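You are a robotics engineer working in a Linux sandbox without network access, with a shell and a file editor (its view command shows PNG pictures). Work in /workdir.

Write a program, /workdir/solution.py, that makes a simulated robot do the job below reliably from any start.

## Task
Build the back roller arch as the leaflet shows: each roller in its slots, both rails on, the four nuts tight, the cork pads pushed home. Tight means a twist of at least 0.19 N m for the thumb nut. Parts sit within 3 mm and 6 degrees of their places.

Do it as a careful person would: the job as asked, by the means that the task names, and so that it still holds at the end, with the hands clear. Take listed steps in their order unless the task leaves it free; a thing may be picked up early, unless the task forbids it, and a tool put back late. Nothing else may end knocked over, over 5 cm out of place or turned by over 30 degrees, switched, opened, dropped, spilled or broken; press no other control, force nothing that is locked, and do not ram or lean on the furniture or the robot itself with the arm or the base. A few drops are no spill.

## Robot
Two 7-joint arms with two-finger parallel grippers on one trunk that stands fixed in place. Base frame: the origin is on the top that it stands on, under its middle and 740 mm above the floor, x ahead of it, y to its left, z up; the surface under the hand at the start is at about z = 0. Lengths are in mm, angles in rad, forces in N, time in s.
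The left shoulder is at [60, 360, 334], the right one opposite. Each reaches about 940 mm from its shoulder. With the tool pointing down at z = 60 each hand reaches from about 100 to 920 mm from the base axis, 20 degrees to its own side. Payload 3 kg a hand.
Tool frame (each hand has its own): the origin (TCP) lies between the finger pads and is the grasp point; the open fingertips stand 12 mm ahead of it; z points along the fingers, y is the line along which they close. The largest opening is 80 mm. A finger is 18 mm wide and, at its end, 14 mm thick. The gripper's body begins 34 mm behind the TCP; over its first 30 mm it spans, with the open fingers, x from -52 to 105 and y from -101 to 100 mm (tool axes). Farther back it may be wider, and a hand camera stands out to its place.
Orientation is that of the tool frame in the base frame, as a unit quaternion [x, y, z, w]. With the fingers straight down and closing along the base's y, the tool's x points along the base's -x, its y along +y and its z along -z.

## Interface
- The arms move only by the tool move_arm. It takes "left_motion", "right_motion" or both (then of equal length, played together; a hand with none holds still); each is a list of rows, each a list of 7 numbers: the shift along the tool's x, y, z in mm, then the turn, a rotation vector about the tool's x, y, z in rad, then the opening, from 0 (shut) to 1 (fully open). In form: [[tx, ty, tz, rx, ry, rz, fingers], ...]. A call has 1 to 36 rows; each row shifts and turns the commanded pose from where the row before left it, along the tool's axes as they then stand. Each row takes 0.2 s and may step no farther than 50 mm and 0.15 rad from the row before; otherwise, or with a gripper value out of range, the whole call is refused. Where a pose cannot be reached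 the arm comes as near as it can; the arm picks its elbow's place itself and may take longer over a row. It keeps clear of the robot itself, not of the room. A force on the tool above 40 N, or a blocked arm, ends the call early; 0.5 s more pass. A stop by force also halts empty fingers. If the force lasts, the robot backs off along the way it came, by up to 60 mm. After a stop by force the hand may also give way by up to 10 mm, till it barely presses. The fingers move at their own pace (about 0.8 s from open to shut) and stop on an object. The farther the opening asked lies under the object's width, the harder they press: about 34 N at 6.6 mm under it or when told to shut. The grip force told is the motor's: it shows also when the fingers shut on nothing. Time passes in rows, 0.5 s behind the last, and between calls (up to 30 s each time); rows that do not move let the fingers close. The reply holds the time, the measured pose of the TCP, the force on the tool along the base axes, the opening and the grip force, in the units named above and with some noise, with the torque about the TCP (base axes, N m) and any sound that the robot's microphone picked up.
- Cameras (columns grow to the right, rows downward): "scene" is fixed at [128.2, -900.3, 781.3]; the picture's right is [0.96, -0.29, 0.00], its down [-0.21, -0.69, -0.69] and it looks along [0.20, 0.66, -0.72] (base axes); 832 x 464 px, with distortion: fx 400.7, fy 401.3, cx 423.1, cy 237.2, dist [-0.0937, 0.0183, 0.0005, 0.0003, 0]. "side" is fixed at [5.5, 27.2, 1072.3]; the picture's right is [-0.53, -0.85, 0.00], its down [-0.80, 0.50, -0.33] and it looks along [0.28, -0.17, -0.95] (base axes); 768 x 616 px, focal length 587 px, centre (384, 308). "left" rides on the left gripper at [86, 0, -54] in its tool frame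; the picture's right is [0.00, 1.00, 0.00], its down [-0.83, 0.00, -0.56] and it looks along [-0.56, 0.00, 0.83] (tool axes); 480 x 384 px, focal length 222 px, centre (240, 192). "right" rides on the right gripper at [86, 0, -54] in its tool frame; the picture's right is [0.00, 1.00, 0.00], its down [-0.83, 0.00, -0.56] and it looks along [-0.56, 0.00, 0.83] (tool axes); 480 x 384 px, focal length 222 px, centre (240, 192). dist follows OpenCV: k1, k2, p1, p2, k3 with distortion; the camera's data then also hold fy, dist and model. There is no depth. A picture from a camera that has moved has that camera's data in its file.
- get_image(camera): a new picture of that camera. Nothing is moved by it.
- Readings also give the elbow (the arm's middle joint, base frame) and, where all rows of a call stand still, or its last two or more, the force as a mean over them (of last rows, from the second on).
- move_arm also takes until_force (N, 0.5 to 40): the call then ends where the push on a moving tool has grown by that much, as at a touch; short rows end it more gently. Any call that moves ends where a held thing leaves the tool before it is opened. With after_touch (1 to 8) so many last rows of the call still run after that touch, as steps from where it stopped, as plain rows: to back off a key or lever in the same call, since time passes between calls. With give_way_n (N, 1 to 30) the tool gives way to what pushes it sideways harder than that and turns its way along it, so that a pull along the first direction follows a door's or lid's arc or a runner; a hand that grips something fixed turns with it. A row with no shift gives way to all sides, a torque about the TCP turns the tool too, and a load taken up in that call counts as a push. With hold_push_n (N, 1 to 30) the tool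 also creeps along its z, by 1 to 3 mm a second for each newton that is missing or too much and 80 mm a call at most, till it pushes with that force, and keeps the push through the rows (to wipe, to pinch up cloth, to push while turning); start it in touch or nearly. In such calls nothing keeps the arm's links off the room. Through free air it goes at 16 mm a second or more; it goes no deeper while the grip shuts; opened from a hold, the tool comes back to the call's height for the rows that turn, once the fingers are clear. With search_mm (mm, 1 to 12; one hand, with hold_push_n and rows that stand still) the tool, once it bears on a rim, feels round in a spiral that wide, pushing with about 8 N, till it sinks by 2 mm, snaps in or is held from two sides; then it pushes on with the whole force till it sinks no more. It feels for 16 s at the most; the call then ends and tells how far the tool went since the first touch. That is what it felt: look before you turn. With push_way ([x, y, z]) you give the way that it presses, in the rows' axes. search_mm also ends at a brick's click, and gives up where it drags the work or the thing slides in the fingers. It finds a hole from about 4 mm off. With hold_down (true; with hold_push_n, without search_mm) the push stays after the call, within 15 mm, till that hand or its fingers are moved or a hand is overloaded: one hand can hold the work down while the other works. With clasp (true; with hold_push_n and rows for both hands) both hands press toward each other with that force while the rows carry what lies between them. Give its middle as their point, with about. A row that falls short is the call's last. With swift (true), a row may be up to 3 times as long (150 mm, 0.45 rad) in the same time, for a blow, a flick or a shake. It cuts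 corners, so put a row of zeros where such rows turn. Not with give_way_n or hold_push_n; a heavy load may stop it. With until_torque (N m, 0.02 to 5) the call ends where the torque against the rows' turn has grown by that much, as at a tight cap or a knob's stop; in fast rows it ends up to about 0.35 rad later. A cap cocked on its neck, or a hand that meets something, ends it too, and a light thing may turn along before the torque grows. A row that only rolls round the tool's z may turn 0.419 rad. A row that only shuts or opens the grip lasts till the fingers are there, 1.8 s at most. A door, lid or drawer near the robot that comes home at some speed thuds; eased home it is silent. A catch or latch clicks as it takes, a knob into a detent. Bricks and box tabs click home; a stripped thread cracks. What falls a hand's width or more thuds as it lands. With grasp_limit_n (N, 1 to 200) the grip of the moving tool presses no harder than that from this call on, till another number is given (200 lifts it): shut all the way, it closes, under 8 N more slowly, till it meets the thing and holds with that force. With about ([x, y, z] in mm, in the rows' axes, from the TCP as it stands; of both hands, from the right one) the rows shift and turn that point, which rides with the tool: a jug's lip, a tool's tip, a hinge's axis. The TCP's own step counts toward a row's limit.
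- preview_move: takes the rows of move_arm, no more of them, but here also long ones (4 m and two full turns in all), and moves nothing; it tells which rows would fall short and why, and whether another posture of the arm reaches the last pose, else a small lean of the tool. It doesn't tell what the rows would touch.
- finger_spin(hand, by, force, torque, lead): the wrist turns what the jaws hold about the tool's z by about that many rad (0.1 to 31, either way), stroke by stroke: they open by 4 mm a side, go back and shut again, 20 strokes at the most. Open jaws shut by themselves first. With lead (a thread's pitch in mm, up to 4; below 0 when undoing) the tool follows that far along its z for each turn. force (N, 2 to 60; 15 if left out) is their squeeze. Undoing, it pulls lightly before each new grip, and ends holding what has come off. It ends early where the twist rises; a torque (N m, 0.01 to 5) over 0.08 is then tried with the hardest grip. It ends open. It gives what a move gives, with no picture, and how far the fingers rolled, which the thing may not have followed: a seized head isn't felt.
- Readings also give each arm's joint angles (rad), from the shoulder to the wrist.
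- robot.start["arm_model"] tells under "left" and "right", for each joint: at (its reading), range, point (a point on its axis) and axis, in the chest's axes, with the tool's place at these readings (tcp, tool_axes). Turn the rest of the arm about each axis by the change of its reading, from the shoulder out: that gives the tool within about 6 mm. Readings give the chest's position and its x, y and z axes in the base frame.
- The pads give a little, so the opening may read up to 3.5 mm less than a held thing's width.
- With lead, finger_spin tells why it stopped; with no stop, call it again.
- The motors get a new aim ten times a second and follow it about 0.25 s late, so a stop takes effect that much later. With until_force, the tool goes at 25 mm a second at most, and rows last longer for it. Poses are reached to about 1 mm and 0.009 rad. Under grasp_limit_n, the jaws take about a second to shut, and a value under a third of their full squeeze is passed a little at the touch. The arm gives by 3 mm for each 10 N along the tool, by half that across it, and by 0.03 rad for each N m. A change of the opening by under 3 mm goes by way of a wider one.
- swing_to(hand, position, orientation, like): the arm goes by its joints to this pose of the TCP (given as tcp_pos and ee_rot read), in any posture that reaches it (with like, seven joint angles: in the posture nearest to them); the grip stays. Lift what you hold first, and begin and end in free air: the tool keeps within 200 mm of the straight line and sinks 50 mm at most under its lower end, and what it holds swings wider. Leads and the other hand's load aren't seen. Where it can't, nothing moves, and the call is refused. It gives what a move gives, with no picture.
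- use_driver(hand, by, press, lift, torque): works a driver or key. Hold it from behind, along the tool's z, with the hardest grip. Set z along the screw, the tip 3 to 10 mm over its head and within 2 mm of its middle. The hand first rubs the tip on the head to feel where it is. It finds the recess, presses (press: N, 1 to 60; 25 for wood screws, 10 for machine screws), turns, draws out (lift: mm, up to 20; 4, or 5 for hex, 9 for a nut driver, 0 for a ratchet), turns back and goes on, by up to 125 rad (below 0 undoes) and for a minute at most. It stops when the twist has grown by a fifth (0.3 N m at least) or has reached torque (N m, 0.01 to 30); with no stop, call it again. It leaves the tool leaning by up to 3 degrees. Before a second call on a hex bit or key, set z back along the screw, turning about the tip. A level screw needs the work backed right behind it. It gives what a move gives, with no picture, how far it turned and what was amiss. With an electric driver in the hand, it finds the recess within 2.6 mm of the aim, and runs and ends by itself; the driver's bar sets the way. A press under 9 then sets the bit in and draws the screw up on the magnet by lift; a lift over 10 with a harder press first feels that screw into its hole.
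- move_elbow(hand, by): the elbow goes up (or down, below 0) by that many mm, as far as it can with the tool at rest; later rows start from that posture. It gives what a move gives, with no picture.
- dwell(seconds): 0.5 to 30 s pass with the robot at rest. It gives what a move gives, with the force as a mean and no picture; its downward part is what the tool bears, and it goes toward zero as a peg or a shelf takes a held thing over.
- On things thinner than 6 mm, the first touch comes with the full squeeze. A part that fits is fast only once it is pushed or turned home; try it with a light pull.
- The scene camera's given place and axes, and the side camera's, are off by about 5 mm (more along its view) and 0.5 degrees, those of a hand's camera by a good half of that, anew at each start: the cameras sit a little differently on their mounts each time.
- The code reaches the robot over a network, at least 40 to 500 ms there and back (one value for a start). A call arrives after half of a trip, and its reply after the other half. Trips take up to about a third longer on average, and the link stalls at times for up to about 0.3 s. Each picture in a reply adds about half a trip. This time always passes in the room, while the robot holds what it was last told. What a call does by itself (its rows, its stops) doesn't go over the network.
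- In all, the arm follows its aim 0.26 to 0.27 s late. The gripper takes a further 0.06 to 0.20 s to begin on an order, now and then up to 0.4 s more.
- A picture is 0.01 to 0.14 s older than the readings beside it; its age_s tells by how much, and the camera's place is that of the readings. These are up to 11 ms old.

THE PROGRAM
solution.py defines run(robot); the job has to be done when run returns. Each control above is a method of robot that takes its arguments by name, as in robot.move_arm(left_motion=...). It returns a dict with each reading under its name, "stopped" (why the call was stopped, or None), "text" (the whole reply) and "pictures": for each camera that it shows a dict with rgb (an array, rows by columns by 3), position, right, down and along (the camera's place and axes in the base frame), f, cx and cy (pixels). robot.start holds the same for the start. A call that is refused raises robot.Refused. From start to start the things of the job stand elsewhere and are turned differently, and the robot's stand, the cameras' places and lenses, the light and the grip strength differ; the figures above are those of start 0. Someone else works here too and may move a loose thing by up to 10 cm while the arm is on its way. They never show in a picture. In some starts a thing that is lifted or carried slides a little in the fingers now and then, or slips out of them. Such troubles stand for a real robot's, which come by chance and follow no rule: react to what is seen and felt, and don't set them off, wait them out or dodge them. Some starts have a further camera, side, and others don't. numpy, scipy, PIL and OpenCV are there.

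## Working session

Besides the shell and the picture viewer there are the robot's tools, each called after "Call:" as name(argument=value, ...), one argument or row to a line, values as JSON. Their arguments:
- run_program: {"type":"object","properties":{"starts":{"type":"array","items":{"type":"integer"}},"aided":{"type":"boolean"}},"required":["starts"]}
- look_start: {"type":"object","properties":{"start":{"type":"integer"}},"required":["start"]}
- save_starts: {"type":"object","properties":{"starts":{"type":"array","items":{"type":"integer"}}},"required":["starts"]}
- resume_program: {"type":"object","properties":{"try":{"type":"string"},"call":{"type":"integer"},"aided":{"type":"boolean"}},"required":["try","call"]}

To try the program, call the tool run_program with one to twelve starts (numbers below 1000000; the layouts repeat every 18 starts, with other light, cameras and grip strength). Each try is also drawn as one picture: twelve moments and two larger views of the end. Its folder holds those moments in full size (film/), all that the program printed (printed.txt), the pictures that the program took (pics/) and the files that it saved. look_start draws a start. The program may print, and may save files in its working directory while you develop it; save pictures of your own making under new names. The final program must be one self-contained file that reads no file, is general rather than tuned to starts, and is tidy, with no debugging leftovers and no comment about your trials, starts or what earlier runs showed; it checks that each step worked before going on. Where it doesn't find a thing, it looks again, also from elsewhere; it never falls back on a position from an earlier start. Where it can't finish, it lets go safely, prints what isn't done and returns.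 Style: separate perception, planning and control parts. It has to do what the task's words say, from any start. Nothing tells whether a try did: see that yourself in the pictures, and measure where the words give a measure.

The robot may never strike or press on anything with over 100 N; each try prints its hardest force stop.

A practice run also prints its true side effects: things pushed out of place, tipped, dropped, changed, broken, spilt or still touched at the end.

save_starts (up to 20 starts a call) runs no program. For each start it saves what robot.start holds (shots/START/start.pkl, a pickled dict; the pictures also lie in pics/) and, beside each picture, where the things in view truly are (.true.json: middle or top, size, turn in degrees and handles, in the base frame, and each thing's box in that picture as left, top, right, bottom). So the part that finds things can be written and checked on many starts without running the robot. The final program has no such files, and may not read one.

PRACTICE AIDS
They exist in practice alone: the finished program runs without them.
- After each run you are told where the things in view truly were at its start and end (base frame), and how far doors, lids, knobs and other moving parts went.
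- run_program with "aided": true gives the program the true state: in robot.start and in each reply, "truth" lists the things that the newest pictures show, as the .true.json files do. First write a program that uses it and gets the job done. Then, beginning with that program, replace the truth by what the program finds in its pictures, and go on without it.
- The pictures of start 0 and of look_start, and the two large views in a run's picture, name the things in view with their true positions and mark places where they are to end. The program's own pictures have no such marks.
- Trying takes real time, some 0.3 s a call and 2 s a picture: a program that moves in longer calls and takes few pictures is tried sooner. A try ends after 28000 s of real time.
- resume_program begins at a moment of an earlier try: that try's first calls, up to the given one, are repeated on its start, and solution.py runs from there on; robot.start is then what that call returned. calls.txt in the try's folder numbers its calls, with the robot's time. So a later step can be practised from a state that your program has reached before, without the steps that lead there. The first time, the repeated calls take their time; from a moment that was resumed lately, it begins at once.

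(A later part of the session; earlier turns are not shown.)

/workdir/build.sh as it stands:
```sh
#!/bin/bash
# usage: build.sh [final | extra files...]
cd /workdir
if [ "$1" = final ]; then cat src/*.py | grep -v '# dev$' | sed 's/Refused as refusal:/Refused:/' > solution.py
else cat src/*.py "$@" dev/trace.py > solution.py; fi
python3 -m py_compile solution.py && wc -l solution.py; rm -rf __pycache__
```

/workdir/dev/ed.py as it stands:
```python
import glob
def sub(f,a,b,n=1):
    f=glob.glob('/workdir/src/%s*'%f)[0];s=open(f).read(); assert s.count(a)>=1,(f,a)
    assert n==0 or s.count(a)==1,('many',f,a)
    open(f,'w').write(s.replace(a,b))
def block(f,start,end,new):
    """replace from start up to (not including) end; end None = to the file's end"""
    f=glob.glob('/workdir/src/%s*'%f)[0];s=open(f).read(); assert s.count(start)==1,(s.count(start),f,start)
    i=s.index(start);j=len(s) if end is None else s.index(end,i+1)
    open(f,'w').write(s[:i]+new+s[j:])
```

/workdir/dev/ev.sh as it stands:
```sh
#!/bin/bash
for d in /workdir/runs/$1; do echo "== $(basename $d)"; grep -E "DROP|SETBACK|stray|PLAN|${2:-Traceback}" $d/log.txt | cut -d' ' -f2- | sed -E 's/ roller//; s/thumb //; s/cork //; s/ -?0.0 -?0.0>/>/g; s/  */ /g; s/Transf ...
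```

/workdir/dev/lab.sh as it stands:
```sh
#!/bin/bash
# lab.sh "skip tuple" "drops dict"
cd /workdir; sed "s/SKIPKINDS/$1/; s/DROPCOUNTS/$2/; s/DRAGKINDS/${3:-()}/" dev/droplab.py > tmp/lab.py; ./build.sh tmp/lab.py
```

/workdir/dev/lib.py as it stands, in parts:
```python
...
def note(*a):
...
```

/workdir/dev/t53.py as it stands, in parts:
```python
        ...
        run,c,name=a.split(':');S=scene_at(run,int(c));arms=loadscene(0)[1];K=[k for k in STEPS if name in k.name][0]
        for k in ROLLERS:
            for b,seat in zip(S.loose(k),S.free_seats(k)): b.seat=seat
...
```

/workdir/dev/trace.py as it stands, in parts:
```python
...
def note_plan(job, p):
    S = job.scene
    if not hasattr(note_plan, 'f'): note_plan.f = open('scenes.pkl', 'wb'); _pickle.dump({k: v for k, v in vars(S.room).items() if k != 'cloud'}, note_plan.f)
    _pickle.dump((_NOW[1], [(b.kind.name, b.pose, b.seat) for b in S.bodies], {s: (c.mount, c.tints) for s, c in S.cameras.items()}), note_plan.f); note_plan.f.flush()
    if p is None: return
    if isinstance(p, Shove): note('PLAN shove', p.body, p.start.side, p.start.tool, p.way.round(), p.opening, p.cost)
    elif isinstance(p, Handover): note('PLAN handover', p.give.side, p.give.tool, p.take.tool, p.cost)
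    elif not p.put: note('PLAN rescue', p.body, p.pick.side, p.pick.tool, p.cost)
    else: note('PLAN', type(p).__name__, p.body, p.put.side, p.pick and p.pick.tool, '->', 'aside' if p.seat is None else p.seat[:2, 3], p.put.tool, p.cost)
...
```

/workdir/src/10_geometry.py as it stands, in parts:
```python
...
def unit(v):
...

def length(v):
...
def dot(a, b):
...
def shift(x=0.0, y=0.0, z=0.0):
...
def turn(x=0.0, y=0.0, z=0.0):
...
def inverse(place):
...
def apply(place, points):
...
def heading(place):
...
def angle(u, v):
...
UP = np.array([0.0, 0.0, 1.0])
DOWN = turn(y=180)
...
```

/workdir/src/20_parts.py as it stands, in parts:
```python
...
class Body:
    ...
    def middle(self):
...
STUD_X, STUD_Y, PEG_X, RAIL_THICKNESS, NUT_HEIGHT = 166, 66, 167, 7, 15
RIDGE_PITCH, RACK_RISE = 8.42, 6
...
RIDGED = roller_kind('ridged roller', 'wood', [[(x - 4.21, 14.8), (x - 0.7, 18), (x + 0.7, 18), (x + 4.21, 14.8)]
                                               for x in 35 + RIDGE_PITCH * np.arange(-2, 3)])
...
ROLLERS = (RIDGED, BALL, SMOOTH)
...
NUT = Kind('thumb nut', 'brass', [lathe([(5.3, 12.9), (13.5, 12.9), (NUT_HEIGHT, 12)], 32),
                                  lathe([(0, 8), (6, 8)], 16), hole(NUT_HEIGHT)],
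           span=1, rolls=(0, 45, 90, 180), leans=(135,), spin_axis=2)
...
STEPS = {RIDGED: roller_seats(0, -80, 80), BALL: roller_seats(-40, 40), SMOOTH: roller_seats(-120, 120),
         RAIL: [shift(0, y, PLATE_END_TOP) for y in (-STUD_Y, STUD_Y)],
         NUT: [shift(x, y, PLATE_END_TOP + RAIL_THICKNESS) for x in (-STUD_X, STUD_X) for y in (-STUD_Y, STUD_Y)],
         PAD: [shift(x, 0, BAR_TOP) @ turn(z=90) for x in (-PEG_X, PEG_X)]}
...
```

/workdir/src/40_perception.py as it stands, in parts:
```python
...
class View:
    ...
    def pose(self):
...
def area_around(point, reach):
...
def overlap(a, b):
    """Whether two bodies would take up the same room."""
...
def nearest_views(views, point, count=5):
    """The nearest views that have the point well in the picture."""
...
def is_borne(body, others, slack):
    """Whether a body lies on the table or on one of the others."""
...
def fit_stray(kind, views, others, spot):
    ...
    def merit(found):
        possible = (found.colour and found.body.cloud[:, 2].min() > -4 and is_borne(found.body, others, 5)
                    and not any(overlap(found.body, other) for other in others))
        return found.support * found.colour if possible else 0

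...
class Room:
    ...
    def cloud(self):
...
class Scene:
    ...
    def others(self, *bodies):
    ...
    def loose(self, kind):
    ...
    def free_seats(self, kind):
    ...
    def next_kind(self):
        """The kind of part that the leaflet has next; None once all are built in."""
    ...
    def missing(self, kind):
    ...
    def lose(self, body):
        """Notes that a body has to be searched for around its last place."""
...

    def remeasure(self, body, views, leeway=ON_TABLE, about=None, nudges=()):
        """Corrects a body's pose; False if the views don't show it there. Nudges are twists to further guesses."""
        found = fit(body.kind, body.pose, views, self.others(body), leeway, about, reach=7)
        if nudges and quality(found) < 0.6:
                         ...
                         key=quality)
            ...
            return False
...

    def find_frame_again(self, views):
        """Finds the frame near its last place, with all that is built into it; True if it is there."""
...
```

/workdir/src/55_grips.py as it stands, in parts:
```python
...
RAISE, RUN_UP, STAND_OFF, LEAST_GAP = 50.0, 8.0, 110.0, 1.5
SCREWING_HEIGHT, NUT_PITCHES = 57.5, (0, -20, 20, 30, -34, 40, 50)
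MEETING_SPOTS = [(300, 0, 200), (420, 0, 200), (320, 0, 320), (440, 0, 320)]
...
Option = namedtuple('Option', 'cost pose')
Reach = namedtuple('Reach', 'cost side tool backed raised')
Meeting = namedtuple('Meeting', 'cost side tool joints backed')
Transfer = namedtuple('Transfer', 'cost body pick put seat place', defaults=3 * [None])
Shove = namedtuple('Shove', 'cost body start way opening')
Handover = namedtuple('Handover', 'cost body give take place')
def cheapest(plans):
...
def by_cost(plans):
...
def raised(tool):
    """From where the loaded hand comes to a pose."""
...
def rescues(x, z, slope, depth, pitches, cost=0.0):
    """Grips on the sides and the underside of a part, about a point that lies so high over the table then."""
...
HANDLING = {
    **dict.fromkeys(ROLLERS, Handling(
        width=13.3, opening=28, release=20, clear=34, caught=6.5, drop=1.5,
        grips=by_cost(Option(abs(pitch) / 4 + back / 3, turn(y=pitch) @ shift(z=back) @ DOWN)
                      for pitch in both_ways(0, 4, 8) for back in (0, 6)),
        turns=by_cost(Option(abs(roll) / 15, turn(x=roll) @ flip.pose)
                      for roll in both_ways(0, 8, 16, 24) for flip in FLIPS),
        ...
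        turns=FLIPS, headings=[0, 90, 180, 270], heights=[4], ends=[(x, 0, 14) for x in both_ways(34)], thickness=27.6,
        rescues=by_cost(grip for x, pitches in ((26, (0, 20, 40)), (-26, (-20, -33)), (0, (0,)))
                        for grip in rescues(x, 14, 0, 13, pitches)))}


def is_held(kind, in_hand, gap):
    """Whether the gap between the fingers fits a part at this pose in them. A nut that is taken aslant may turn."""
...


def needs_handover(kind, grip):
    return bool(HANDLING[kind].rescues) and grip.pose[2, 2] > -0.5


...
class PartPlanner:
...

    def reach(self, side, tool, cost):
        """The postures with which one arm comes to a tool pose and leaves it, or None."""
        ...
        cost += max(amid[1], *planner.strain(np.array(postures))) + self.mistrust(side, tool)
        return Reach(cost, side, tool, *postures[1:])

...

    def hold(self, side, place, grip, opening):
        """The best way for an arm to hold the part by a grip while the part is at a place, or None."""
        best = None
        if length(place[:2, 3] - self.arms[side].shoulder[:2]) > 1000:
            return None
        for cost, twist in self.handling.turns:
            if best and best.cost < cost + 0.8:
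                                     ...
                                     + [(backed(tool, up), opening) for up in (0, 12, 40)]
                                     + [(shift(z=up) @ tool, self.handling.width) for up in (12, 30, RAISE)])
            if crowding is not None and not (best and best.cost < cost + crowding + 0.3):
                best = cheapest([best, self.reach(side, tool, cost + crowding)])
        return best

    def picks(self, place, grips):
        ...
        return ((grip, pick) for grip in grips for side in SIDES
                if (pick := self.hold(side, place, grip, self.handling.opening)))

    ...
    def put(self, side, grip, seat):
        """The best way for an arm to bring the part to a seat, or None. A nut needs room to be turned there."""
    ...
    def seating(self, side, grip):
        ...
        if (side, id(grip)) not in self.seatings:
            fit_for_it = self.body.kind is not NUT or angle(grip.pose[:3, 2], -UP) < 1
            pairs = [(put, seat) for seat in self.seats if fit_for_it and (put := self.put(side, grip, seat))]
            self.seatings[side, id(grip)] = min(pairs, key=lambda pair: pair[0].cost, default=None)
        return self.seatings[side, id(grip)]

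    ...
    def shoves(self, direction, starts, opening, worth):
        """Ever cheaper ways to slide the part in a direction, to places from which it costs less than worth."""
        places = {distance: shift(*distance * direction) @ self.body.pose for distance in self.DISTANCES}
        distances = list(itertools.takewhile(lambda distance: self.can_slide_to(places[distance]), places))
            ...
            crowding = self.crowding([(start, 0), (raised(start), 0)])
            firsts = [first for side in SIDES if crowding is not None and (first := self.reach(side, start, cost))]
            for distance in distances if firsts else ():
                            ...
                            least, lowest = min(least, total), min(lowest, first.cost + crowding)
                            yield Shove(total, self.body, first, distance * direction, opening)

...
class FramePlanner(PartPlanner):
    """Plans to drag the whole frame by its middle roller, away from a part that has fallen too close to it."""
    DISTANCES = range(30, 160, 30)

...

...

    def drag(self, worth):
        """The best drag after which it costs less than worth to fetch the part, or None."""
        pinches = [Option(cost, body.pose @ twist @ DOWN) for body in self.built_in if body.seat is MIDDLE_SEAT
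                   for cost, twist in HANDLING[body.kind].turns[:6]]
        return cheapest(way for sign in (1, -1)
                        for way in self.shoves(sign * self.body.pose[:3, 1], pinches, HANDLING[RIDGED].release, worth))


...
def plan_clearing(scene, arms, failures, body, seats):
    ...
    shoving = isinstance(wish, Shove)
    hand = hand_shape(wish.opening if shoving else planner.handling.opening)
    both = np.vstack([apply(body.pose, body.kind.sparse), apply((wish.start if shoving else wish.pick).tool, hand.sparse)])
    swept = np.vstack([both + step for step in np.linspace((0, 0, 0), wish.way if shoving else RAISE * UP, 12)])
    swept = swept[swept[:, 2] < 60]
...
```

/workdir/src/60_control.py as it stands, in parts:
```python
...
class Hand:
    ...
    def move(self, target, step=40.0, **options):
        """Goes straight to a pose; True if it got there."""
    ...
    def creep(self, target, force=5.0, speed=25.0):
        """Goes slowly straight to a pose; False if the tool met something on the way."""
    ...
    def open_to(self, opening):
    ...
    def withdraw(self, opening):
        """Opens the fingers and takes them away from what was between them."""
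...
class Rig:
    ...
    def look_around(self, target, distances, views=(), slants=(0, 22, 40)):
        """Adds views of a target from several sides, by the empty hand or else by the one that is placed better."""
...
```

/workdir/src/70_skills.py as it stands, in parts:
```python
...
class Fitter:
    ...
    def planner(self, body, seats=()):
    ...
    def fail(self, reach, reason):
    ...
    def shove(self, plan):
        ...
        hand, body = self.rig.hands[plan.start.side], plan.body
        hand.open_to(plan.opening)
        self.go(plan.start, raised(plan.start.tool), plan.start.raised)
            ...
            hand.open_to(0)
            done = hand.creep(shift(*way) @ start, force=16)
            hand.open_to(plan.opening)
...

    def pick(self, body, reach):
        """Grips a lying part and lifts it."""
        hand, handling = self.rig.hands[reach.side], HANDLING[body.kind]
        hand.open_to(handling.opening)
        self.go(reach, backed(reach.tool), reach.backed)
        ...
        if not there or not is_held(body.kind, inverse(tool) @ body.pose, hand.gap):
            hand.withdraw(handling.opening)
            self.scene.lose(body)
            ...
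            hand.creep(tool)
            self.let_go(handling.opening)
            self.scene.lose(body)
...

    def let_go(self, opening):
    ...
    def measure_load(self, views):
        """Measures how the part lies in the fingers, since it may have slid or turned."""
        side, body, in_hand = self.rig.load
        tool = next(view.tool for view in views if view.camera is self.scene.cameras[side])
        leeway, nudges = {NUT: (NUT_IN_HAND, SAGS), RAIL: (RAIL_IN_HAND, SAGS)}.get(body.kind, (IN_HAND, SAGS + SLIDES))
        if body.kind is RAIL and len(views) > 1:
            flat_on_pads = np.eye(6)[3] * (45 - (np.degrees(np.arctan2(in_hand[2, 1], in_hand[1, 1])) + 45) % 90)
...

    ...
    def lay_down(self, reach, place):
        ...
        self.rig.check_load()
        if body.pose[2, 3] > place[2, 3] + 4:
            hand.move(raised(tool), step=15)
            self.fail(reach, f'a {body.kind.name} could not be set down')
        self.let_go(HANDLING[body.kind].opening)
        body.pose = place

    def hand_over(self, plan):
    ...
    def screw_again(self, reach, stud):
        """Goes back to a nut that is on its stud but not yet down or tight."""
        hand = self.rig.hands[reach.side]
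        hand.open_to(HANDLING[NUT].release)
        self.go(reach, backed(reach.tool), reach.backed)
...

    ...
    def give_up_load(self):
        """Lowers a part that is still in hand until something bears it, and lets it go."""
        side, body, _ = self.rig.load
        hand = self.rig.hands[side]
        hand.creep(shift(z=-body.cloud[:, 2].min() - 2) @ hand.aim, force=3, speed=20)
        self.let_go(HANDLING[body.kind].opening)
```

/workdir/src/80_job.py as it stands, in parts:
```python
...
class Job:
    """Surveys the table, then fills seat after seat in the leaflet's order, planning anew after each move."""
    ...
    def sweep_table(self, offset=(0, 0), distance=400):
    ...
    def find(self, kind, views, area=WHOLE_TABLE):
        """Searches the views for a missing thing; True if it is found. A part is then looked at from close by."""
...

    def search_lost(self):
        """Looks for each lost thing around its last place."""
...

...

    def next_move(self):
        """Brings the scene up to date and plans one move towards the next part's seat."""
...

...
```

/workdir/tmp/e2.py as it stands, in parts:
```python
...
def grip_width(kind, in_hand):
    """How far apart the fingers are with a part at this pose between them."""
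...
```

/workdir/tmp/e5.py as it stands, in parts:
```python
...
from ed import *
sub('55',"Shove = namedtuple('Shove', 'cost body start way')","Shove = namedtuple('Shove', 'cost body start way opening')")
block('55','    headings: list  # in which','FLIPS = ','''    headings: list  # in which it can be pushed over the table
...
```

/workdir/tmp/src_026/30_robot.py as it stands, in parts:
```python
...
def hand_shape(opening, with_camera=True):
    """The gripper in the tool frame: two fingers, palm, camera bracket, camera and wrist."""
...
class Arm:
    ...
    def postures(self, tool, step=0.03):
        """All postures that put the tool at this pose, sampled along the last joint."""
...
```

```bash
cd /workdir/dev && python3 - <<'E'
from ed import *
block('55','def is_held(','def needs_handover(','''def grip_width(kind, grip):
    """How far apart the fingers are when they hold a part, with the tool at this pose on it."""
    handling = HANDLING[kind]
    if kind in ROLLERS and abs(grip[0, 3]) > 20:
        return DRUM_WIDTH if abs(grip[0, 3]) < 55 else STUB_WIDTH
    return handling.thickness if handling.rescues and abs(grip[2, 1]) > 0.7 else handling.width


def opening_for(kind, grip):
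    return HANDLING[kind].opening - HANDLING[kind].width + grip_width(kind, grip)


def is_held(kind, in_hand, gap):
    """Whether the gap between the fingers fits a part at this pose in them. A nut that is taken aslant may turn."""
    if kind is NUT and abs(in_hand[1, 2]) > 0.3:
        return gap > NUT_HEIGHT / 3
    return abs(gap - grip_width(kind, inverse(in_hand))) < 3


def suits_seat(kind, grip):
    """Whether a part can be built in by a grip: a nut has to be held straight, a roller by its middle."""
    return angle(grip.pose[:3, 2], -UP) < 1 if kind is NUT else grip_width(kind, grip.pose) == HANDLING[kind].width


''')
sub('55',"Reach = namedtuple('Reach', 'cost side tool backed raised')","Reach = namedtuple('Reach', 'cost side tool opening backed raised')")
sub('55',"'cost body start way opening')","'cost body start way')")
sub('55',"SCREWING_HEIGHT, NUT_PITCHES","DRUM_WIDTH, STUB_WIDTH = 35.0, 7.5\nSCREWING_HEIGHT, NUT_PITCHES")
sub('55','''        grips=by_cost(Option(abs(pitch) / 4 + back / 3, turn(y=pitch) @ shift(z=back) @ DOWN)
                      for pitch in both_ways(0, 4, 8) for back in (0, 6)),
''','''        grips=by_cost([Option(abs(pitch) / 4 + back / 3, turn(y=pitch) @ shift(z=back) @ DOWN)
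                       for pitch in both_ways(0, 4, 8) for back in (0, 6)]
                      + [Option(3 + abs(x) / 15 + abs(pitch) / 15, shift(x) @ turn(y=pitch) @ shift(z=4) @ DOWN)
                         for x in both_ways(35, 70) for pitch in both_ways(0, 20) if x * pitch > -1000]),
''')
sub('55','''        rescues=by_cost(grip for x, pitches in ((26, (0, 20, 40)), (-26, (-20, -33)), (0, (0,)))
                        for grip in rescues(x, 14, 0, 13, pitches)))}''','''        rescues=by_cost(grip for x, pitch, cost in ((26, 40, 0), (-26, -33, 0), (26, 20, 7), (-26, -20, 7), (0, 0, 8))
                        for grip in rescues(x, 14, 0, 13, [pitch], cost)))}''')
sub('55',"    def reach(self, side, tool, cost):","    def reach(self, side, tool, cost, opening=0):")
sub('55',"return Reach(cost, side, tool, *postures[1:])","return Reach(cost, side, tool, opening, *postures[1:])")
sub('55','''    def hold(self, side, place, grip, opening):
        """The best way for an arm to hold the part by a grip while the part is at a place, or None."""
        best = None
        if length(place[:2, 3] - self.arms[side].shoulder[:2]) > 1000:
            return None
''','''    def hold(self, side, place, grip, opening=None):
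        """The best way for an arm to hold the part by a grip while the part is at a place, or None."""
        best, kind = None, self.body.kind
        opening, width = opening or opening_for(kind, grip.pose), grip_width(kind, grip.pose)
        drum_in_the_way = kind in ROLLERS and width != DRUM_WIDTH and abs(place[2, 0]) > 0.21 and grip.pose[0, 3] * place[2, 0] < 5
        if drum_in_the_way or length(place[:2, 3] - self.arms[side].shoulder[:2]) > 1000:
            return None
''')
sub('55',"@ tool, self.handling.width) for up in (12, 30, RAISE)])","@ tool, width) for up in (12, 30, RAISE)])")
sub('55',"self.reach(side, tool, cost + crowding)])","self.reach(side, tool, cost + crowding, opening)])")
sub('55',"grip, self.handling.opening)","grip)",0)
sub('55','''            fit_for_it = self.body.kind is not NUT or angle(grip.pose[:3, 2], -UP) < 1
            pairs = [(put, seat) for seat in self.seats if fit_for_it and (put := self.put(side, grip, seat))]
''','''            seats = self.seats if suits_seat(self.body.kind, grip) else ()
            pairs = [(put, seat) for seat in seats if (put := self.put(side, grip, seat))]
''')
sub('55',"(first := self.reach(side, start, cost))]","(first := self.reach(side, start, cost, opening))]")
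sub('55',"distance * direction, opening)","distance * direction)")
sub('55','''    hand = hand_shape(wish.opening if shoving else planner.handling.opening)
    both = np.vstack([apply(body.pose, body.kind.sparse), apply((wish.start if shoving else wish.pick).tool, hand.sparse)])
''','''    reach = wish.start if shoving else wish.pick
    both = np.vstack([apply(body.pose, body.kind.sparse), apply(reach.tool, hand_shape(round(reach.opening)).sparse)])
''')
sub('55',"    DISTANCES = range(30, 160, 30)","    DISTANCES = (20, 40, 70, 100, 140)")
sub('55','''        return cheapest(way for sign in (1, -1)
                        for way in self.shoves(sign * self.body.pose[:3, 1], pinches, HANDLING[RIDGED].release, worth))
''','''        nearest = min((body.middle for body in self.scene.loose(self.kind)), key=lambda at: length(at - self.body.middle))
        away = unit(min(self.body.cloud, key=lambda point: length(point - nearest)) - nearest)
        directions = [turn(z=heading(self.body.pose) + yaw)[:3, 0] for yaw in range(0, 360, 45)]
        for direction in sorted(directions, key=lambda direction: -dot(direction, away))[:5]:
            if best := cheapest(self.shoves(direction, pinches, HANDLING[RIDGED].release, worth)):
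                return best
        return None
''')
sub('55','"""The best drag after which','"""A drag after which')
sub('70',"plan.opening","plan.start.opening",0)
sub('70',"force=16)","force=30 if body is self.scene.frame else 16)")
sub('70','''        hand, handling = self.rig.hands[reach.side], HANDLING[body.kind]
        hand.open_to(handling.opening)''','''        hand = self.rig.hands[reach.side]
        hand.open_to(reach.opening)''')
sub('70',"hand.withdraw(handling.opening)","hand.withdraw(reach.opening)")
sub('70',"self.let_go(handling.opening)","self.let_go(reach.opening)")
sub('70','''        if body.pose[2, 3] > place[2, 3] + 4:
            hand.move(raised(tool), step=15)
            self.fail(reach, f'a {body.kind.name} could not be set down')
        self.let_go(HANDLING[body.kind].opening)
        body.pose = place
''','''        self.let_go(reach.opening)
        touched_early, body.pose = body.pose[2, 3] > place[2, 3] + 3, place
        if touched_early:
            self.scene.lose(body)
''')
sub('70','''        side, body, _ = self.rig.load
        hand = self.rig.hands[side]
        hand.creep(shift(z=-body.cloud[:, 2].min() - 2) @ hand.aim, force=3, speed=20)
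        self.let_go(HANDLING[body.kind].opening)''','''        side, body, in_hand = self.rig.load
        hand = self.rig.hands[side]
        hand.creep(shift(z=-body.cloud[:, 2].min() - 2) @ hand.aim, force=3, speed=20)
        self.let_go(opening_for(body.kind, inverse(in_hand)))''')
sub('40',"is_borne(found.body, others, 5)","is_borne(found.body, others, RACK_RISE + 1.5)")
sub('40','''    def remeasure(self, body, views,''','''    def check(self, bodies, views):
        """Measures again those of these lying things that the views show, and loses any that aren't there."""
        for body in bodies:
            near = nearest_views(views, body.middle)
            if body.seat is None and near and (not self.remeasure(body, near) or any(
                    other.kind is body.kind and overlap(body, other) for other in self.others(body))):
                self.lose(body)

    def remeasure(self, body, views,''')
block('80','    def search_lost(','    def next_move(','''    def search_for(self, body, check_neighbours):
        """Looks for a lost thing around its last place; True if it is found. What lies near may have moved too."""
        scene, views, spot = self.scene, [], body.middle * (1, 1, 0)
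        if body is scene.frame:
            return scene.find_frame_again(self.rig.look_around(spot, (330, 330)))
        for distances in ((260, 260), (340, 340)):
            if scene.missing(body.kind):
                views = self.rig.look_around(spot, distances, views)
                if check_neighbours:
                    scene.check([other for other in scene.others(scene.frame) if length(other.middle - spot) < 150], views)
                if self.find(body.kind, views, area_around(spot, 200 + body.kind.radius)):
                    return True
        return not scene.missing(body.kind)

    def search_lost(self):
        first = list(self.scene.lost)
        while self.scene.lost:
            body = self.scene.lost.pop(np.argmax([body.kind in STEPS for body in self.scene.lost]))
            self.in_doubt |= not self.search_for(body, body in first)

    def look_again(self):
        """Goes over the whole table once more, from other viewpoints, for all that may have moved."""
        scene = self.scene
        views = self.sweep_table(self.rig.random.uniform(-90, 90, 2), 340)
        if not scene.remeasure(scene.frame, views):
            scene.find_frame_again(views)
        scene.check(scene.others(scene.frame), views)
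        self.search_lost()
        for kind in scene.COUNTS:
            while scene.missing(kind) and self.find(kind, views):
                pass
        self.in_doubt = False

''')
E
sed -i 's/p.opening, p.cost/p.start.opening, p.cost/' trace.py; cat t23.py | sed -n 1,45p
```

```text
from lib import *
# offline: plans with routes
rnd=np.random.default_rng(0)
for i in map(int,sys.argv[1:]):
    S,arms=loadscene(i);out=[];t00=time.time();Q={'left':np.array([0.85,0.39,0.18,1.89,0.08,0.94,0.97]),'right':PARKED};RT=[0,0,0]
    def trav(side,q,op,load=None,tag=''):
        t0=time.time();L=np.zeros((0,3))
        if load:
            L=np.vstack([apply(turn(y=p)@load[1],load[0].kind.sparse) for p in ((0,-6,6) if load[0].kind is RAIL else (0,))]);L=L[thinned(L,8)]
        P=ArmPlanner(arms[side],Q[side],Obstacles(S.clouds(*(load[:1] if load else ()))),arms[OTHER[side]],Q[OTHER[side]])
        for m in (40.,25.,14.):
            R=Router(P,q,op,L,m);p=R.path(rnd)
            if p: break
        RT[0]+=time.time()-t0;RT[1]+=1;RT[2]+=len(p or ())
        if not p: out.append('[NOROUTE %s%s %.0f %.0f %s]'%(side[0],tag,R.ends[0][1],R.ends[1][1],R.arm_gaps.round()))
        if not p: pickle.dump((arms,side,dict(Q),q,op,L,S.clouds(*(load[:1] if load else ()))),open(f'/workdir/tmp/nr_{i}_{len(out)}_{side[0]}{tag}.pkl','wb'))
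        elif m<40 or len(p)>4: out.append('[%s%s m%.0f n%d]'%(side[0],tag,m,len(p)))
        if p: Q[side]=q
        return p
    def go(reach,q,op,load=None,tag=''):
        o=OTHER[reach.side];pp=PARKED
        if np.abs(pp-Q[o]).max()>0.25 and not trav(o,pp,30,tag='park'):
            trav(reach.side,PARKED,op,load,'own');trav(o,pp,30,tag='park2');Q[o]=pp
        trav(reach.side,q,op,load,tag);Q[reach.side]=q
    for kind,seats in STEPS.items():
        seats=list(seats);n=0;out.append('|'+kind.name[:3])
        while seats and S.loose(kind) and n<10:
            t0=time.time();p=plan_move(S,arms,{s:[] for s in SIDES},kind);n+=1;dt=time.time()-t0;tt='(%.0fs)'%dt if dt>20 else ''
            if p is None:
                b=S.loose(kind)[0];out.append('NONE%s'%b.middle[:2].round().astype(int)+tt);b.seat=seats.pop();b.pose=S.frame.pose@b.seat;continue
            if isinstance(p,Shove):
                out.append('sh%s%.0f'%(p.start.side[0],length(p.way))+tt);go(p.start,p.start.raised,0);p.body.pose=shift(*p.way)@p.body.pose;continue
            H=HANDLING[p.body.kind];out.append('%s%s%.0f'%('as' if p.seat is None else '',p.pick.side[0],p.cost)+tt)
            go(p.pick,p.pick.backed,H.opening,None,'pick');Q[p.pick.side]=p.pick.raised
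            go(p.put,p.put.raised,H.width,(p.body,inverse(p.pick.tool)@p.body.pose),'put');Q[p.put.side]=p.put.backed
            if p.seat is None: p.body.pose=p.place
            else: p.body.seat=p.seat;p.body.pose=S.frame.pose@p.seat;seats=[s for s in seats if s is not p.seat]
    print(i,*out,'%.0fs routes %.0fs %d %d'%(time.time()-t00,*RT),flush=True)
```

```bash
cd /workdir/dev && python3 - <<'E'
from ed import *
sub('55'," and grip.pose[0, 3] * place[2, 0] < 5","")
sub('55',"both_ways(35, 70)","both_ways(35, 72)")
E
sed -i 's/^        for k in ROLLERS:/        for k in ROLLERS if "028" in run else ():/' t53.py
(python3 t53.py 029_start115:526:ball 029_start117:326:smooth 029_start124:383:smooth 029_start124:409:smooth 029_start111:334:ball > /tmp/a.txt 2>&1 & python3 t53.py 029_start124:834:pad 029_start111:760:pad 029_start111:457:smooth ../tmp/n*ler0.pkl  > /tmp/b.txt 2>&1; wait); cat /tmp/a.txt /tmp/b.txt
```

```text
029_start115:526:ball Shove frame 26 way [-20.  -0.   0.] 11s
029_start117:326:smooth Transfer smooth roller 15 3s
029_start124:383:smooth Transfer smooth roller 15 2s
029_start124:409:smooth Transfer smooth roller 15 3s
029_start111:334:ball Transfer ball roller 17 4s
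029_start124:834:pad Transfer cork pad 18 6s
029_start111:760:pad Transfer cork pad 23 1s
029_start111:457:smooth Transfer smooth roller 18 2s
n1_32_ler0.pkl None 36s
n1_62_ler0.pkl Shove frame 33 way [40.  1.  0.] 51s
n1_66_ler0.pkl None 18s
n2_51_ler0.pkl None 76s
```

```bash
cd /workdir && cat >> dev/droplab.py <<'E'
MOST_SETBACKS = 9
_fill = Job.fill_seat
def _fill_on(self):
    if not _fill(self):
        kind = self.scene.next_kind(); free = self.scene.free_seats(kind)
        note('SETBACK GAVE UP', kind.name); print('GAVE UP', kind.name)
        if self.rig.load: self.fitter.give_up_load()
        STEPS[kind] = [s for s in STEPS[kind] if not any(s is f for f in free)]
    return True
Job.fill_seat = _fill_on
_advance = Job.advance; _NONE = [0]
def _short(self):
    try: _advance(self); _NONE[0] = 0
    except Setback as e:
        _NONE[0] += 'no way was found to fetch' in str(e) or 'not found' in str(e)
        raise
def _limited(self):
    if _NONE[0] >= 3:
        _NONE[0] = 0; kind = self.scene.next_kind(); free = self.scene.free_seats(kind); note('SETBACK GAVE UP', kind.name); print('GAVE UP', kind.name)
        STEPS[kind] = [s for s in STEPS[kind] if not any(s is f for f in free)]; self.in_doubt = False
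    else: _short(self)
Job.advance = _limited
_print = print
def print(*a, **k):
    if k or not str(a[0]).startswith('Setback'): _print(*a, **k)
E
dev/lab.sh "()" "{NUT: 3, PAD: 2, RAIL: 2, RIDGED: 1, BALL: 1, SMOOTH: 1}" "(NUT,)"
```

```text
2815 solution.py
```

Call:
run_program(
  starts=[108,109,112,113,118,119],
  aided=true,
)

```text
start 108: the program ran to its end; ended at 4701 s after 2224 calls; force stops 0; side effects: none; picture: runs/030_start108/film.png
truly, at the start (base frame, mm): arch frame middle [348.0, -170.0, 37.0], turned -88.0 degrees; smooth roller middle [275.0, 159.0, 24.0], turned -90.0 degrees; ridged roller middle [275.0, 215.0, 24.0], turned -90.0 degrees; ball roller middle [275.0, -463.0, 24.0], turned -94.0 degrees; ridged roller middle [272.0, -518.0, 24.0], turned -94.0 degrees; ball roller middle [275.0, 103.0, 24.0], turned -90.0 degrees; ridged roller middle [265.0, -630.0, 24.0], turned -94.0 degrees; smooth roller middle [228.0, -224.0, 18.0], turned 175.0 degrees; curved rail middle [134.0, -98.0, 26.0], turned -91.0 degrees; cork pad middle [347.0, 288.0, 14.0], turned 86.0 degrees; curved rail middle [465.0, -180.0, 26.0], turned -90.0 degrees; cork pad middle [449.0, 217.0, 14.0], turned 26.0 degrees; thumb nut middle [421.0, -448.0, 8.0], turned 95.0 degrees; thumb nut middle [433.0, -521.0, 8.0], turned 73.0 degrees; thumb nut middle [598.0, -417.0, 8.0], turned -152.0 degrees; thumb nut middle [487.0, -432.0, 8.0], turned -139.0 degrees
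truly, at the end (base frame, mm): arch frame middle [345.0, -135.0, 37.0], turned -90.0 degrees; smooth roller middle [344.0, -255.0, 37.0], turned -90.0 degrees; ridged roller middle [344.0, -135.0, 68.0], turned 90.0 degrees; ball roller middle [344.0, -95.0, 65.0], turned 90.0 degrees; ridged roller middle [344.0, -216.0, 54.0], turned -90.0 degrees; ball roller middle [344.0, -41.0, 16.0], turned -135.0 degrees; ridged roller middle [345.0, -56.0, 54.0], turned -90.0 degrees; smooth roller middle [228.0, -224.0, 18.0], turned 175.0 degrees; curved rail middle [410.0, -136.0, 56.0], turned -90.0 degrees; cork pad middle [344.0, -302.0, 40.0], turned -90.0 degrees; curved rail middle [278.0, -135.0, 56.0], turned -90.0 degrees; cork pad middle [345.0, 32.0, 40.0], turned 90.0 degrees; thumb nut middle [280.0, 31.0, 44.0], turned 6.0 degrees; thumb nut middle [409.0, -302.0, 44.0], turned -120.0 degrees; thumb nut middle [412.0, 30.0, 44.0], turned -163.0 degrees; thumb nut middle [277.0, -301.0, 44.0], turned 43.0 degrees
GAVE UP ball roller
GAVE UP smooth roller
GAVE UP rail
The arch is built.

start 109: the program ran to its end; ended at 2599 s after 1410 calls; force stops 0; side effects: none; picture: runs/030_start109/film.png
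truly, at the start (base frame, mm): arch frame middle [350.0, -178.0, 37.0], turned -93.0 degrees; smooth roller middle [279.0, 110.0, 24.0], turned -83.0 degrees; ridged roller middle [273.0, 166.0, 24.0], turned -83.0 degrees; ball roller middle [295.0, -422.0, 24.0], turned -90.0 degrees; ridged roller middle [295.0, -477.0, 24.0], turned -90.0 degrees; ball roller middle [590.0, 173.0, 17.0], turned -16.0 degrees; ridged roller middle [295.0, -589.0, 24.0], turned -90.0 degrees; smooth roller middle [290.0, -681.0, 18.0], turned 116.0 degrees; curved rail middle [119.0, -40.0, 26.0], turned 76.0 degrees; cork pad middle [472.0, 126.0, 14.0], turned -116.0 degrees; curved rail middle [478.0, -166.0, 26.0], turned -93.0 degrees; cork pad middle [466.0, 242.0, 14.0], turned -87.0 degrees; thumb nut middle [439.0, -544.0, 8.0], turned -71.0 degrees; thumb nut middle [158.0, -288.0, 8.0], turned -61.0 degrees; thumb nut middle [411.0, -437.0, 8.0], turned -47.0 degrees; thumb nut middle [592.0, -462.0, 8.0], turned 164.0 degrees
truly, at the end (base frame, mm): arch frame middle [421.0, -181.0, 37.0], turned -94.0 degrees; smooth roller middle [412.0, -301.0, 37.0], turned -93.0 degrees; ball roller middle [417.0, -221.0, 65.0], turned -94.0 degrees; ridged roller middle [415.0, -261.0, 54.0], turned -93.0 degrees; ball roller middle [422.0, -142.0, 65.0], turned -94.0 degrees; ridged roller middle [421.0, -181.0, 68.0], turned 88.0 degrees; smooth roller middle [429.0, -62.0, 37.0], turned -94.0 degrees; curved rail middle [486.0, -186.0, 56.0], turned -94.0 degrees; cork pad middle [410.0, -348.0, 40.0], turned 86.0 degrees; curved rail middle [354.0, -177.0, 56.0], turned -94.0 degrees; cork pad middle [431.0, -15.0, 40.0], turned 87.0 degrees; thumb nut middle [476.0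, -351.0, 44.0], turned -154.0 degrees; thumb nut middle [506.0, -515.0, 13.0], turned -145.0 degrees; thumb nut middle [411.0, -437.0, 8.0], turned -47.0 degrees; thumb nut middle [365.0, -11.0, 44.0], turned 124.0 degrees; battery box middle [485.0, 778.0, 40.0], turned -90.0 degrees
GAVE UP thumb nut
The arch is built.

start 112: the program ran to its end; ended at 2334 s after 1345 calls; force stops 0; side effects: none; picture: runs/030_start112/film.png
truly, at the start (base frame, mm): arch frame middle [351.0, -95.0, 37.0], turned -94.0 degrees; smooth roller middle [328.0, 261.0, 24.0], turned -85.0 degrees; ridged roller middle [323.0, 316.0, 24.0], turned -85.0 degrees; ball roller middle [295.0, -321.0, 24.0], turned -90.0 degrees; ridged roller middle [295.0, -377.0, 24.0], turned -90.0 degrees; ball roller middle [332.0, 204.0, 24.0], turned -85.0 degrees; ridged roller middle [225.0, -579.0, 18.0], turned 148.0 degrees; smooth roller middle [565.0, -486.0, 18.0], turned -2.0 degrees; curved rail middle [214.0, -67.0, 26.0], turned -86.0 degrees; cork pad middle [455.0, 329.0, 14.0], turned 174.0 degrees; curved rail middle [480.0, -66.0, 26.0], turned -91.0 degrees; cork pad middle [545.0, 297.0, 14.0], turned -36.0 degrees; thumb nut middle [444.0, -406.0, 8.0], turned -94.0 degrees; thumb nut middle [615.0, -352.0, 8.0], turned -27.0 degrees; thumb nut middle [147.0, -267.0, 8.0], turned 87.0 degrees; thumb nut middle [421.0, -343.0, 8.0], turned 108.0 degrees
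truly, at the end (base frame, mm): arch frame middle [313.0, -18.0, 37.0], turned -95.0 degrees; smooth roller middle [303.0, -137.0, 37.0], turned 85.0 degrees; ridged roller middle [312.0, -17.0, 68.0], turned -95.0 degrees; ball roller middle [317.0, 22.0, 65.0], turned 86.0 degrees; ridged roller middle [306.0, -97.0, 54.0], turned 85.0 degrees; ball roller middle [310.0, -57.0, 64.0], turned 85.0 degrees; ridged roller middle [321.0, 61.0, 54.0], turned -95.0 degrees; smooth roller middle [324.0, 101.0, 37.0], turned -95.0 degrees; curved rail middle [247.0, -13.0, 56.0], turned -95.0 degrees; cork pad middle [298.0, -184.0, 40.0], turned -95.0 degrees; curved rail middle [379.0, -23.0, 56.0], turned 85.0 degrees; cork pad middle [327.0, 149.0, 40.0], turned 85.0 degrees; thumb nut middle [364.0, -189.0, 44.0], turned -31.0 degrees; thumb nut middle [393.0, 142.0, 44.0], turned 77.0 degrees; thumb nut middle [262.0, 153.0, 44.0], turned -119.0 degrees; thumb nut middle [233.0, -177.0, 44.0], turned -107.0 degrees
The arch is built.

start 113: the program ran to its end; ended at 2891 s after 1514 calls; force stops 0; side effects: none; picture: runs/030_start113/film.png
truly, at the start (base frame, mm): arch frame middle [355.0, -179.0, 37.0], turned -91.0 degrees; smooth roller middle [315.0, 262.0, 18.0], turned 74.0 degrees; ridged roller middle [140.0, 43.0, 18.0], turned -11.0 degrees; ball roller middle [306.0, -413.0, 24.0], turned -95.0 degrees; ridged roller middle [301.0, -469.0, 24.0], turned -95.0 degrees; ball roller middle [547.0, 251.0, 17.0], turned -90.0 degrees; ridged roller middle [396.0, -684.0, 18.0], turned 53.0 degrees; smooth roller middle [296.0, -524.0, 24.0], turned -95.0 degrees; curved rail middle [221.0, -158.0, 26.0], turned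 -90.0 degrees; cork pad middle [451.0, 81.0, 14.0], turned -106.0 degrees; curved rail middle [489.0, -176.0, 26.0], turned -91.0 degrees; cork pad middle [477.0, 175.0, 14.0], turned -97.0 degrees; thumb nut middle [474.0, -566.0, 8.0], turned -17.0 degrees; thumb nut middle [508.0, -436.0, 8.0], turned 90.0 degrees; thumb nut middle [424.0, -426.0, 8.0], turned 60.0 degrees; thumb nut middle [442.0, -510.0, 8.0], turned -64.0 degrees
truly, at the end (base frame, mm): arch frame middle [357.0, -157.0, 37.0], turned -91.0 degrees; smooth roller middle [358.0, -37.0, 37.0], turned 89.0 degrees; ridged roller middle [357.0, -77.0, 54.0], turned -91.0 degrees; ball roller middle [357.0, -118.0, 64.0], turned -91.0 degrees; ridged roller middle [355.0, -237.0, 54.0], turned -91.0 degrees; ball roller middle [356.0, -197.0, 65.0], turned 89.0 degrees; ridged roller middle [356.0, -157.0, 68.0], turned -91.0 degrees; smooth roller middle [354.0, -277.0, 37.0], turned -91.0 degrees; curved rail middle [291.0, -157.0, 56.0], turned -91.0 degrees; cork pad middle [360.0, 10.0, 40.0], turned 89.0 degrees; curved rail middle [423.0, -159.0, 56.0], turned 89.0 degrees; cork pad middle [353.0, -324.0, 40.0], turned -91.0 degrees; thumb nut middle [287.0, -322.0, 44.0], turned 113.0 degrees; thumb nut middle [294.0, 10.0, 44.0], turned 99.0 degrees; thumb nut middle [426.0, 7.0, 44.0], turned -30.0 degrees; thumb nut middle [419.0, -325.0, 44.0], turned 0.0 degrees
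The arch is built.

start 118: the program ran to its end; ended at 2649 s after 1498 calls; force stops 0; side effects: none; picture: runs/030_start118/film.png
truly, at the start (base frame, mm): arch frame middle [328.0, -157.0, 37.0], turned -90.0 degrees; smooth roller middle [303.0, 130.0, 24.0], turned -92.0 degrees; ridged roller middle [330.0, 284.0, 18.0], turned -93.0 degrees; ball roller middle [310.0, -429.0, 24.0], turned -88.0 degrees; ridged roller middle [312.0, -485.0, 24.0], turned -88.0 degrees; ridged roller middle [317.0, -597.0, 24.0], turned -88.0 degrees; smooth roller middle [437.0, -679.0, 18.0], turned 83.0 degrees; curved rail middle [220.0, -180.0, 26.0], turned -89.0 degrees; cork pad middle [426.0, 162.0, 14.0], turned -175.0 degrees; curved rail middle [473.0, -182.0, 26.0], turned -90.0 degrees; cork pad middle [551.0, 100.0, 14.0], turned 85.0 degrees; thumb nut middle [617.0, -449.0, 8.0], turned -165.0 degrees; thumb nut middle [84.0, -475.0, 8.0], turned -131.0 degrees; thumb nut middle [418.0, -376.0, 8.0], turned -176.0 degrees; thumb nut middle [461.0, -468.0, 8.0], turned 25.0 degrees; arch leaflet middle [609.0, -199.0, 133.0], turned -92.0 degrees
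truly, at the end (base frame, mm): arch frame middle [312.0, -140.0, 37.0], turned -90.0 degrees; smooth roller middle [313.0, -260.0, 37.0], turned 90.0 degrees; ridged roller middle [312.0, -140.0, 68.0], turned -90.0 degrees; ball roller middle [313.0, -99.0, 64.0], turned 90.0 degrees; ridged roller middle [313.0, -220.0, 54.0], turned -90.0 degrees; ball roller middle [312.0, -181.0, 64.0], turned -90.0 degrees; ridged roller middle [313.0, -60.0, 54.0], turned -90.0 degrees; smooth roller middle [313.0, -20.0, 37.0], turned -90.0 degrees; curved rail middle [246.0, -140.0, 56.0], turned -90.0 degrees; cork pad middle [312.0, -307.0, 40.0], turned 90.0 degrees; curved rail middle [379.0, -140.0, 56.0], turned 90.0 degrees; cork pad middle [312.0, 27.0, 40.0], turned -90.0 degrees; thumb nut middle [378.0, 26.0, 44.0], turned -126.0 degrees; thumb nut middle [96.0, -468.0, 8.0], turned -119.0 degrees; thumb nut middle [378.0, -306.0, 44.0], turned 97.0 degrees; thumb nut middle [246.0, 26.0, 44.0], turned -65.0 degrees
GAVE UP thumb nut
The arch is built.

start 119: the program ran to its end; ended at 3472 s after 1526 calls; force stops 0; side effects: none; picture: runs/030_start119/film.png
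truly, at the start (base frame, mm): arch frame middle [356.0, -357.0, 37.0], turned -90.0 degrees; smooth roller middle [326.0, -72.0, 24.0], turned -90.0 degrees; ridged roller middle [326.0, -16.0, 24.0], turned -90.0 degrees; ball roller middle [224.0, -614.0, 24.0], turned -88.0 degrees; ridged roller middle [225.0, -669.0, 24.0], turned -88.0 degrees; ball roller middle [326.0, -128.0, 24.0], turned -90.0 degrees; ridged roller middle [301.0, -885.0, 18.0], turned -77.0 degrees; smooth roller middle [461.0, -736.0, 18.0], turned 2.0 degrees; curved rail middle [189.0, -342.0, 26.0], turned -85.0 degrees; cork pad middle [356.0, 67.0, 14.0], turned -138.0 degrees; curved rail middle [457.0, -430.0, 26.0], turned -90.0 degrees; cork pad middle [517.0, -82.0, 14.0], turned -116.0 degrees; thumb nut middle [388.0, -616.0, 8.0], turned -157.0 degrees; thumb nut middle [405.0, -667.0, 8.0], turned -37.0 degrees; thumb nut middle [163.0, -563.0, 8.0], turned 179.0 degrees; thumb nut middle [617.0, -639.0, 8.0], turned 97.0 degrees
truly, at the end (base frame, mm): arch frame middle [296.0, -338.0, 37.0], turned -90.0 degrees; smooth roller middle [296.0, -219.0, 37.0], turned 90.0 degrees; ridged roller middle [295.0, -338.0, 68.0], turned 90.0 degrees; ball roller middle [297.0, -378.0, 64.0], turned -90.0 degrees; ridged roller middle [297.0, -418.0, 54.0], turned -90.0 degrees; ball roller middle [297.0, -299.0, 64.0], turned -90.0 degrees; ridged roller middle [296.0, -259.0, 54.0], turned -89.0 degrees; smooth roller middle [297.0, -458.0, 37.0], turned 90.0 degrees; curved rail middle [363.0, -338.0, 56.0], turned -90.0 degrees; cork pad middle [295.0, -171.0, 40.0], turned -90.0 degrees; curved rail middle [230.0, -339.0, 56.0], turned -90.0 degrees; cork pad middle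 [43.0, 50.0, 17.0], turned 69.0 degrees; thumb nut middle [363.0, -504.0, 44.0], turned 15.0 degrees; thumb nut middle [231.0, -505.0, 44.0], turned 73.0 degrees; thumb nut middle [361.0, -172.0, 44.0], turned -45.0 degrees; thumb nut middle [229.0, -173.0, 44.0], turned 110.0 degrees
GAVE UP cork pad
The arch is built.
```

```bash
cd /workdir; for s in 108 109 118 119; do echo == $s; W=140 dev/ev.sh "030*$s" | grep -v "PLAN.* -> \[" | grep -B13 -m1 "GAVE UP" ; done; cat runs/030*/log.txt | grep SETBACK | cut -d' ' -f4- | sort | uniq -c | sort -rn
```

```text
== 108
== 030_start108
#64 FORCED DROP ridged <317 -625 93|-3 -0 0>
#68 SETBACK a ridged slipped
#83 stray ridged<317 -621 39|0 -26 0> tilt 26.08 q0.79 s0.1 ERR [0.3 0 0.3] yaw 4.6 tilt 28
#131 PLAN ridged<317 -621 39|0 -26 0> right <285 -621 27|0 -6 0> -> aside <416 -630 24|0 20 0> 13.48
#190 FORCED DROP ball <324 -36 153|-179 0 4>
#194 SETBACK a ball slipped
#212 stray ball<330 -30 31|-20 21 -0> tilt 21.80 q0.72 s0.2 ERR [0.7 0 0.1] yaw 12.3 tilt 36
#236 SETBACK no way was found to fetch a ball
#291 SETBACK GAVE UP ball
== 109
#853 FORCED DROP nut <225 -192 111|-134 0 0>
#857 SETBACK a nut slipped
#878 stray nut<258 -210 15|-97> tilt 180.00 q0.77 s0.1 ERR [ 0.3 -0 -0.5] yaw 0.0 tilt 180
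#878 PLAN rescue nut<258 -210 15|-97> left <257 -208 16|-56 -34 0> 24.99
#892 PLAN nut<258 -210 64|-96> left None -> aside <213 -112 20|60 48 -0> 14.59
#894 SETBACK a nut slipped
#910 stray nut<272 -100 15|-170> tilt 180.00 q0.71 s0.1 ERR [ 0.3 0 -0.5] yaw 0.0 tilt 180
#937 PLAN rescue nut<272 -100 15|-168> right <270 -97 16|119 50 -0> 25.34
#948 PLAN nut<273 -100 65|-168> right None -> aside <513 -516 21|120 -32 0> 13.22
#973 stray nut<530 -521 0|48> tilt 0.00 q0.67 s0.1 ERR [-0.4 0 -0.4] yaw 0.0 tilt 0
#979 SETBACK a nut could not be gripped
#996 stray nut<530 -521 0|84> tilt 0.00 q0.66 s0.1 ERR [-0.3 0 -0.4] yaw 0.0 tilt 0
#1115 SETBACK no way was found to fetch a nut
#1169 SETBACK GAVE UP nut
== 118
#1027 PLAN nut<512 -549 63|-150 -0 90> right None -> aside <511 -542 19|-37 50 8> 10.82
#1054 stray nut<511 -539 0|130> tilt 0.00 q0.64 s0.1 ERR [-0.2 0 -0.4] yaw 0.0 tilt 0
#1124 PLAN shove nut<83 -474 0|0> right <73 -482 34|145 -30 -35> [40. 0. 0.] 0 29
#1144 stray nut<94 -472 0|-132> tilt 0.00 q0.70 s0.1 ERR [-0.1 -0. -0.4] yaw 0.0 tilt 0
#1144 PLAN shove nut<94 -472 0|-132> right <83 -481 34|147 -30 -35> [20. 1. 0.] 0 29
#1178 stray nut<103 -468 0|-90> tilt 0.00 q0.59 s0.2 ERR [-0. 0.6 -0] yaw 0.0 tilt 0
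#1178 PLAN shove nut<103 -468 0|-90> right <91 -477 34|144 -30 -35> [20. 0. 0.] 0 29
#1199 stray nut<104 -468 0|-117> tilt 0.00 q0.61 s0.2 ERR [-0.7 -0 -0.4] yaw 0.0 tilt 0
#1199 PLAN shove nut<104 -468 0|-117> right <118 -473 34|-126 30 -35> [-38. -12. 0.] 0 29
#1223 stray nut<96 -467 0|-79> tilt 0.00 q0.60 s0.2 ERR [ 0.5 0 -0.4] yaw 0.0 tilt 0
#1223 SETBACK no way was found to fetch a nut
#1260 stray nut<96 -467 0|154> tilt 0.00 q0.65 s0.2 ERR [ 0.5 0 -0.4] yaw 0.0 tilt 0
#1260 SETBACK no way was found to fetch a nut
#1286 SETBACK GAVE UP nut
== 119
#1281 PLAN pad<356 66 0|-47> left <340 84 13|-47> -> aside <486 -30 16|0> 11.21
#1295 FORCED DROP pad <242 -8 178|-47 -0 0>
#1299 SETBACK a pad slipped
#1315 stray pad<152 -51 17|-173 -0 90> tilt 90.00 q0.74 s0.1 ERR [-0.4 0 0.1] yaw -0.8 tilt 92
#1315 PLAN shove pad<152 -51 17|-173 -0 90> left <155 -84 16|-173> [-6. 60. 0.] 0 18
#1344 stray pad<146 -6 17|-173 -0 90> tilt 90.00 q0.64 s0.1 ERR [0.2 0 0.1] yaw -0.8 tilt 92
#1344 PLAN shove pad<146 -6 17|-173 -0 90> left <149 -33 30|-173 -0 -35> [-2. 20. 0.] 0 18
#1375 stray pad<145 9 17|-173 -0 90> tilt 90.00 q0.73 s0.1 ERR [0.2 0 0.1] yaw -0.5 tilt 92
#1375 PLAN rescue pad<145 9 17|-173 -0 90> right <172 26 20|-173 -33 0> 19.37
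#1386 PLAN handover right <337 -21 318|158 -28 -49> <302 21 321|164 21 52> 22.40
#1399 PLAN pad<311 -5 308|133 -5 47> left None -> aside <543 -30 19|180 40 0> 8.79
#1434 stray pad<570 -29 0|0> tilt 0.00 q0.81 s0.1 ERR [-0.1 0 0.2] yaw 0.0 tilt 0
#1466 SETBACK no way was found to fetch a pad
#1525 SETBACK GAVE UP pad
     21 a thumb nut slipped out of the fingers
     12 a cork pad slipped out of the fingers
     11 a rail slipped out of the fingers
      9 a ridged roller slipped out of the fingers
      7 no way was found to fetch a thumb nut
      7 a smooth roller slipped out of the fingers
      6 a rail would not go onto its seat
      6 a ball roller slipped out of the fingers
      4 no way was found to fetch a cork pad
      4 an arm found no way
      3 no way was found to fetch a smooth roller
      3 no way was found to fetch a ball roller
      2 something has been moved
      2 a rail does not sit right
      2 GAVE UP thumb nut
      1 the frame or the part in the fingers has shifted
      1 a thumb nut could not be gripped
      1 a smooth roller would not go onto its seat
      1 a smooth roller does not sit right
      1 GAVE UP smooth roller
      1 GAVE UP rail
      1 GAVE UP cork pad
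      1 GAVE UP ball roller
```

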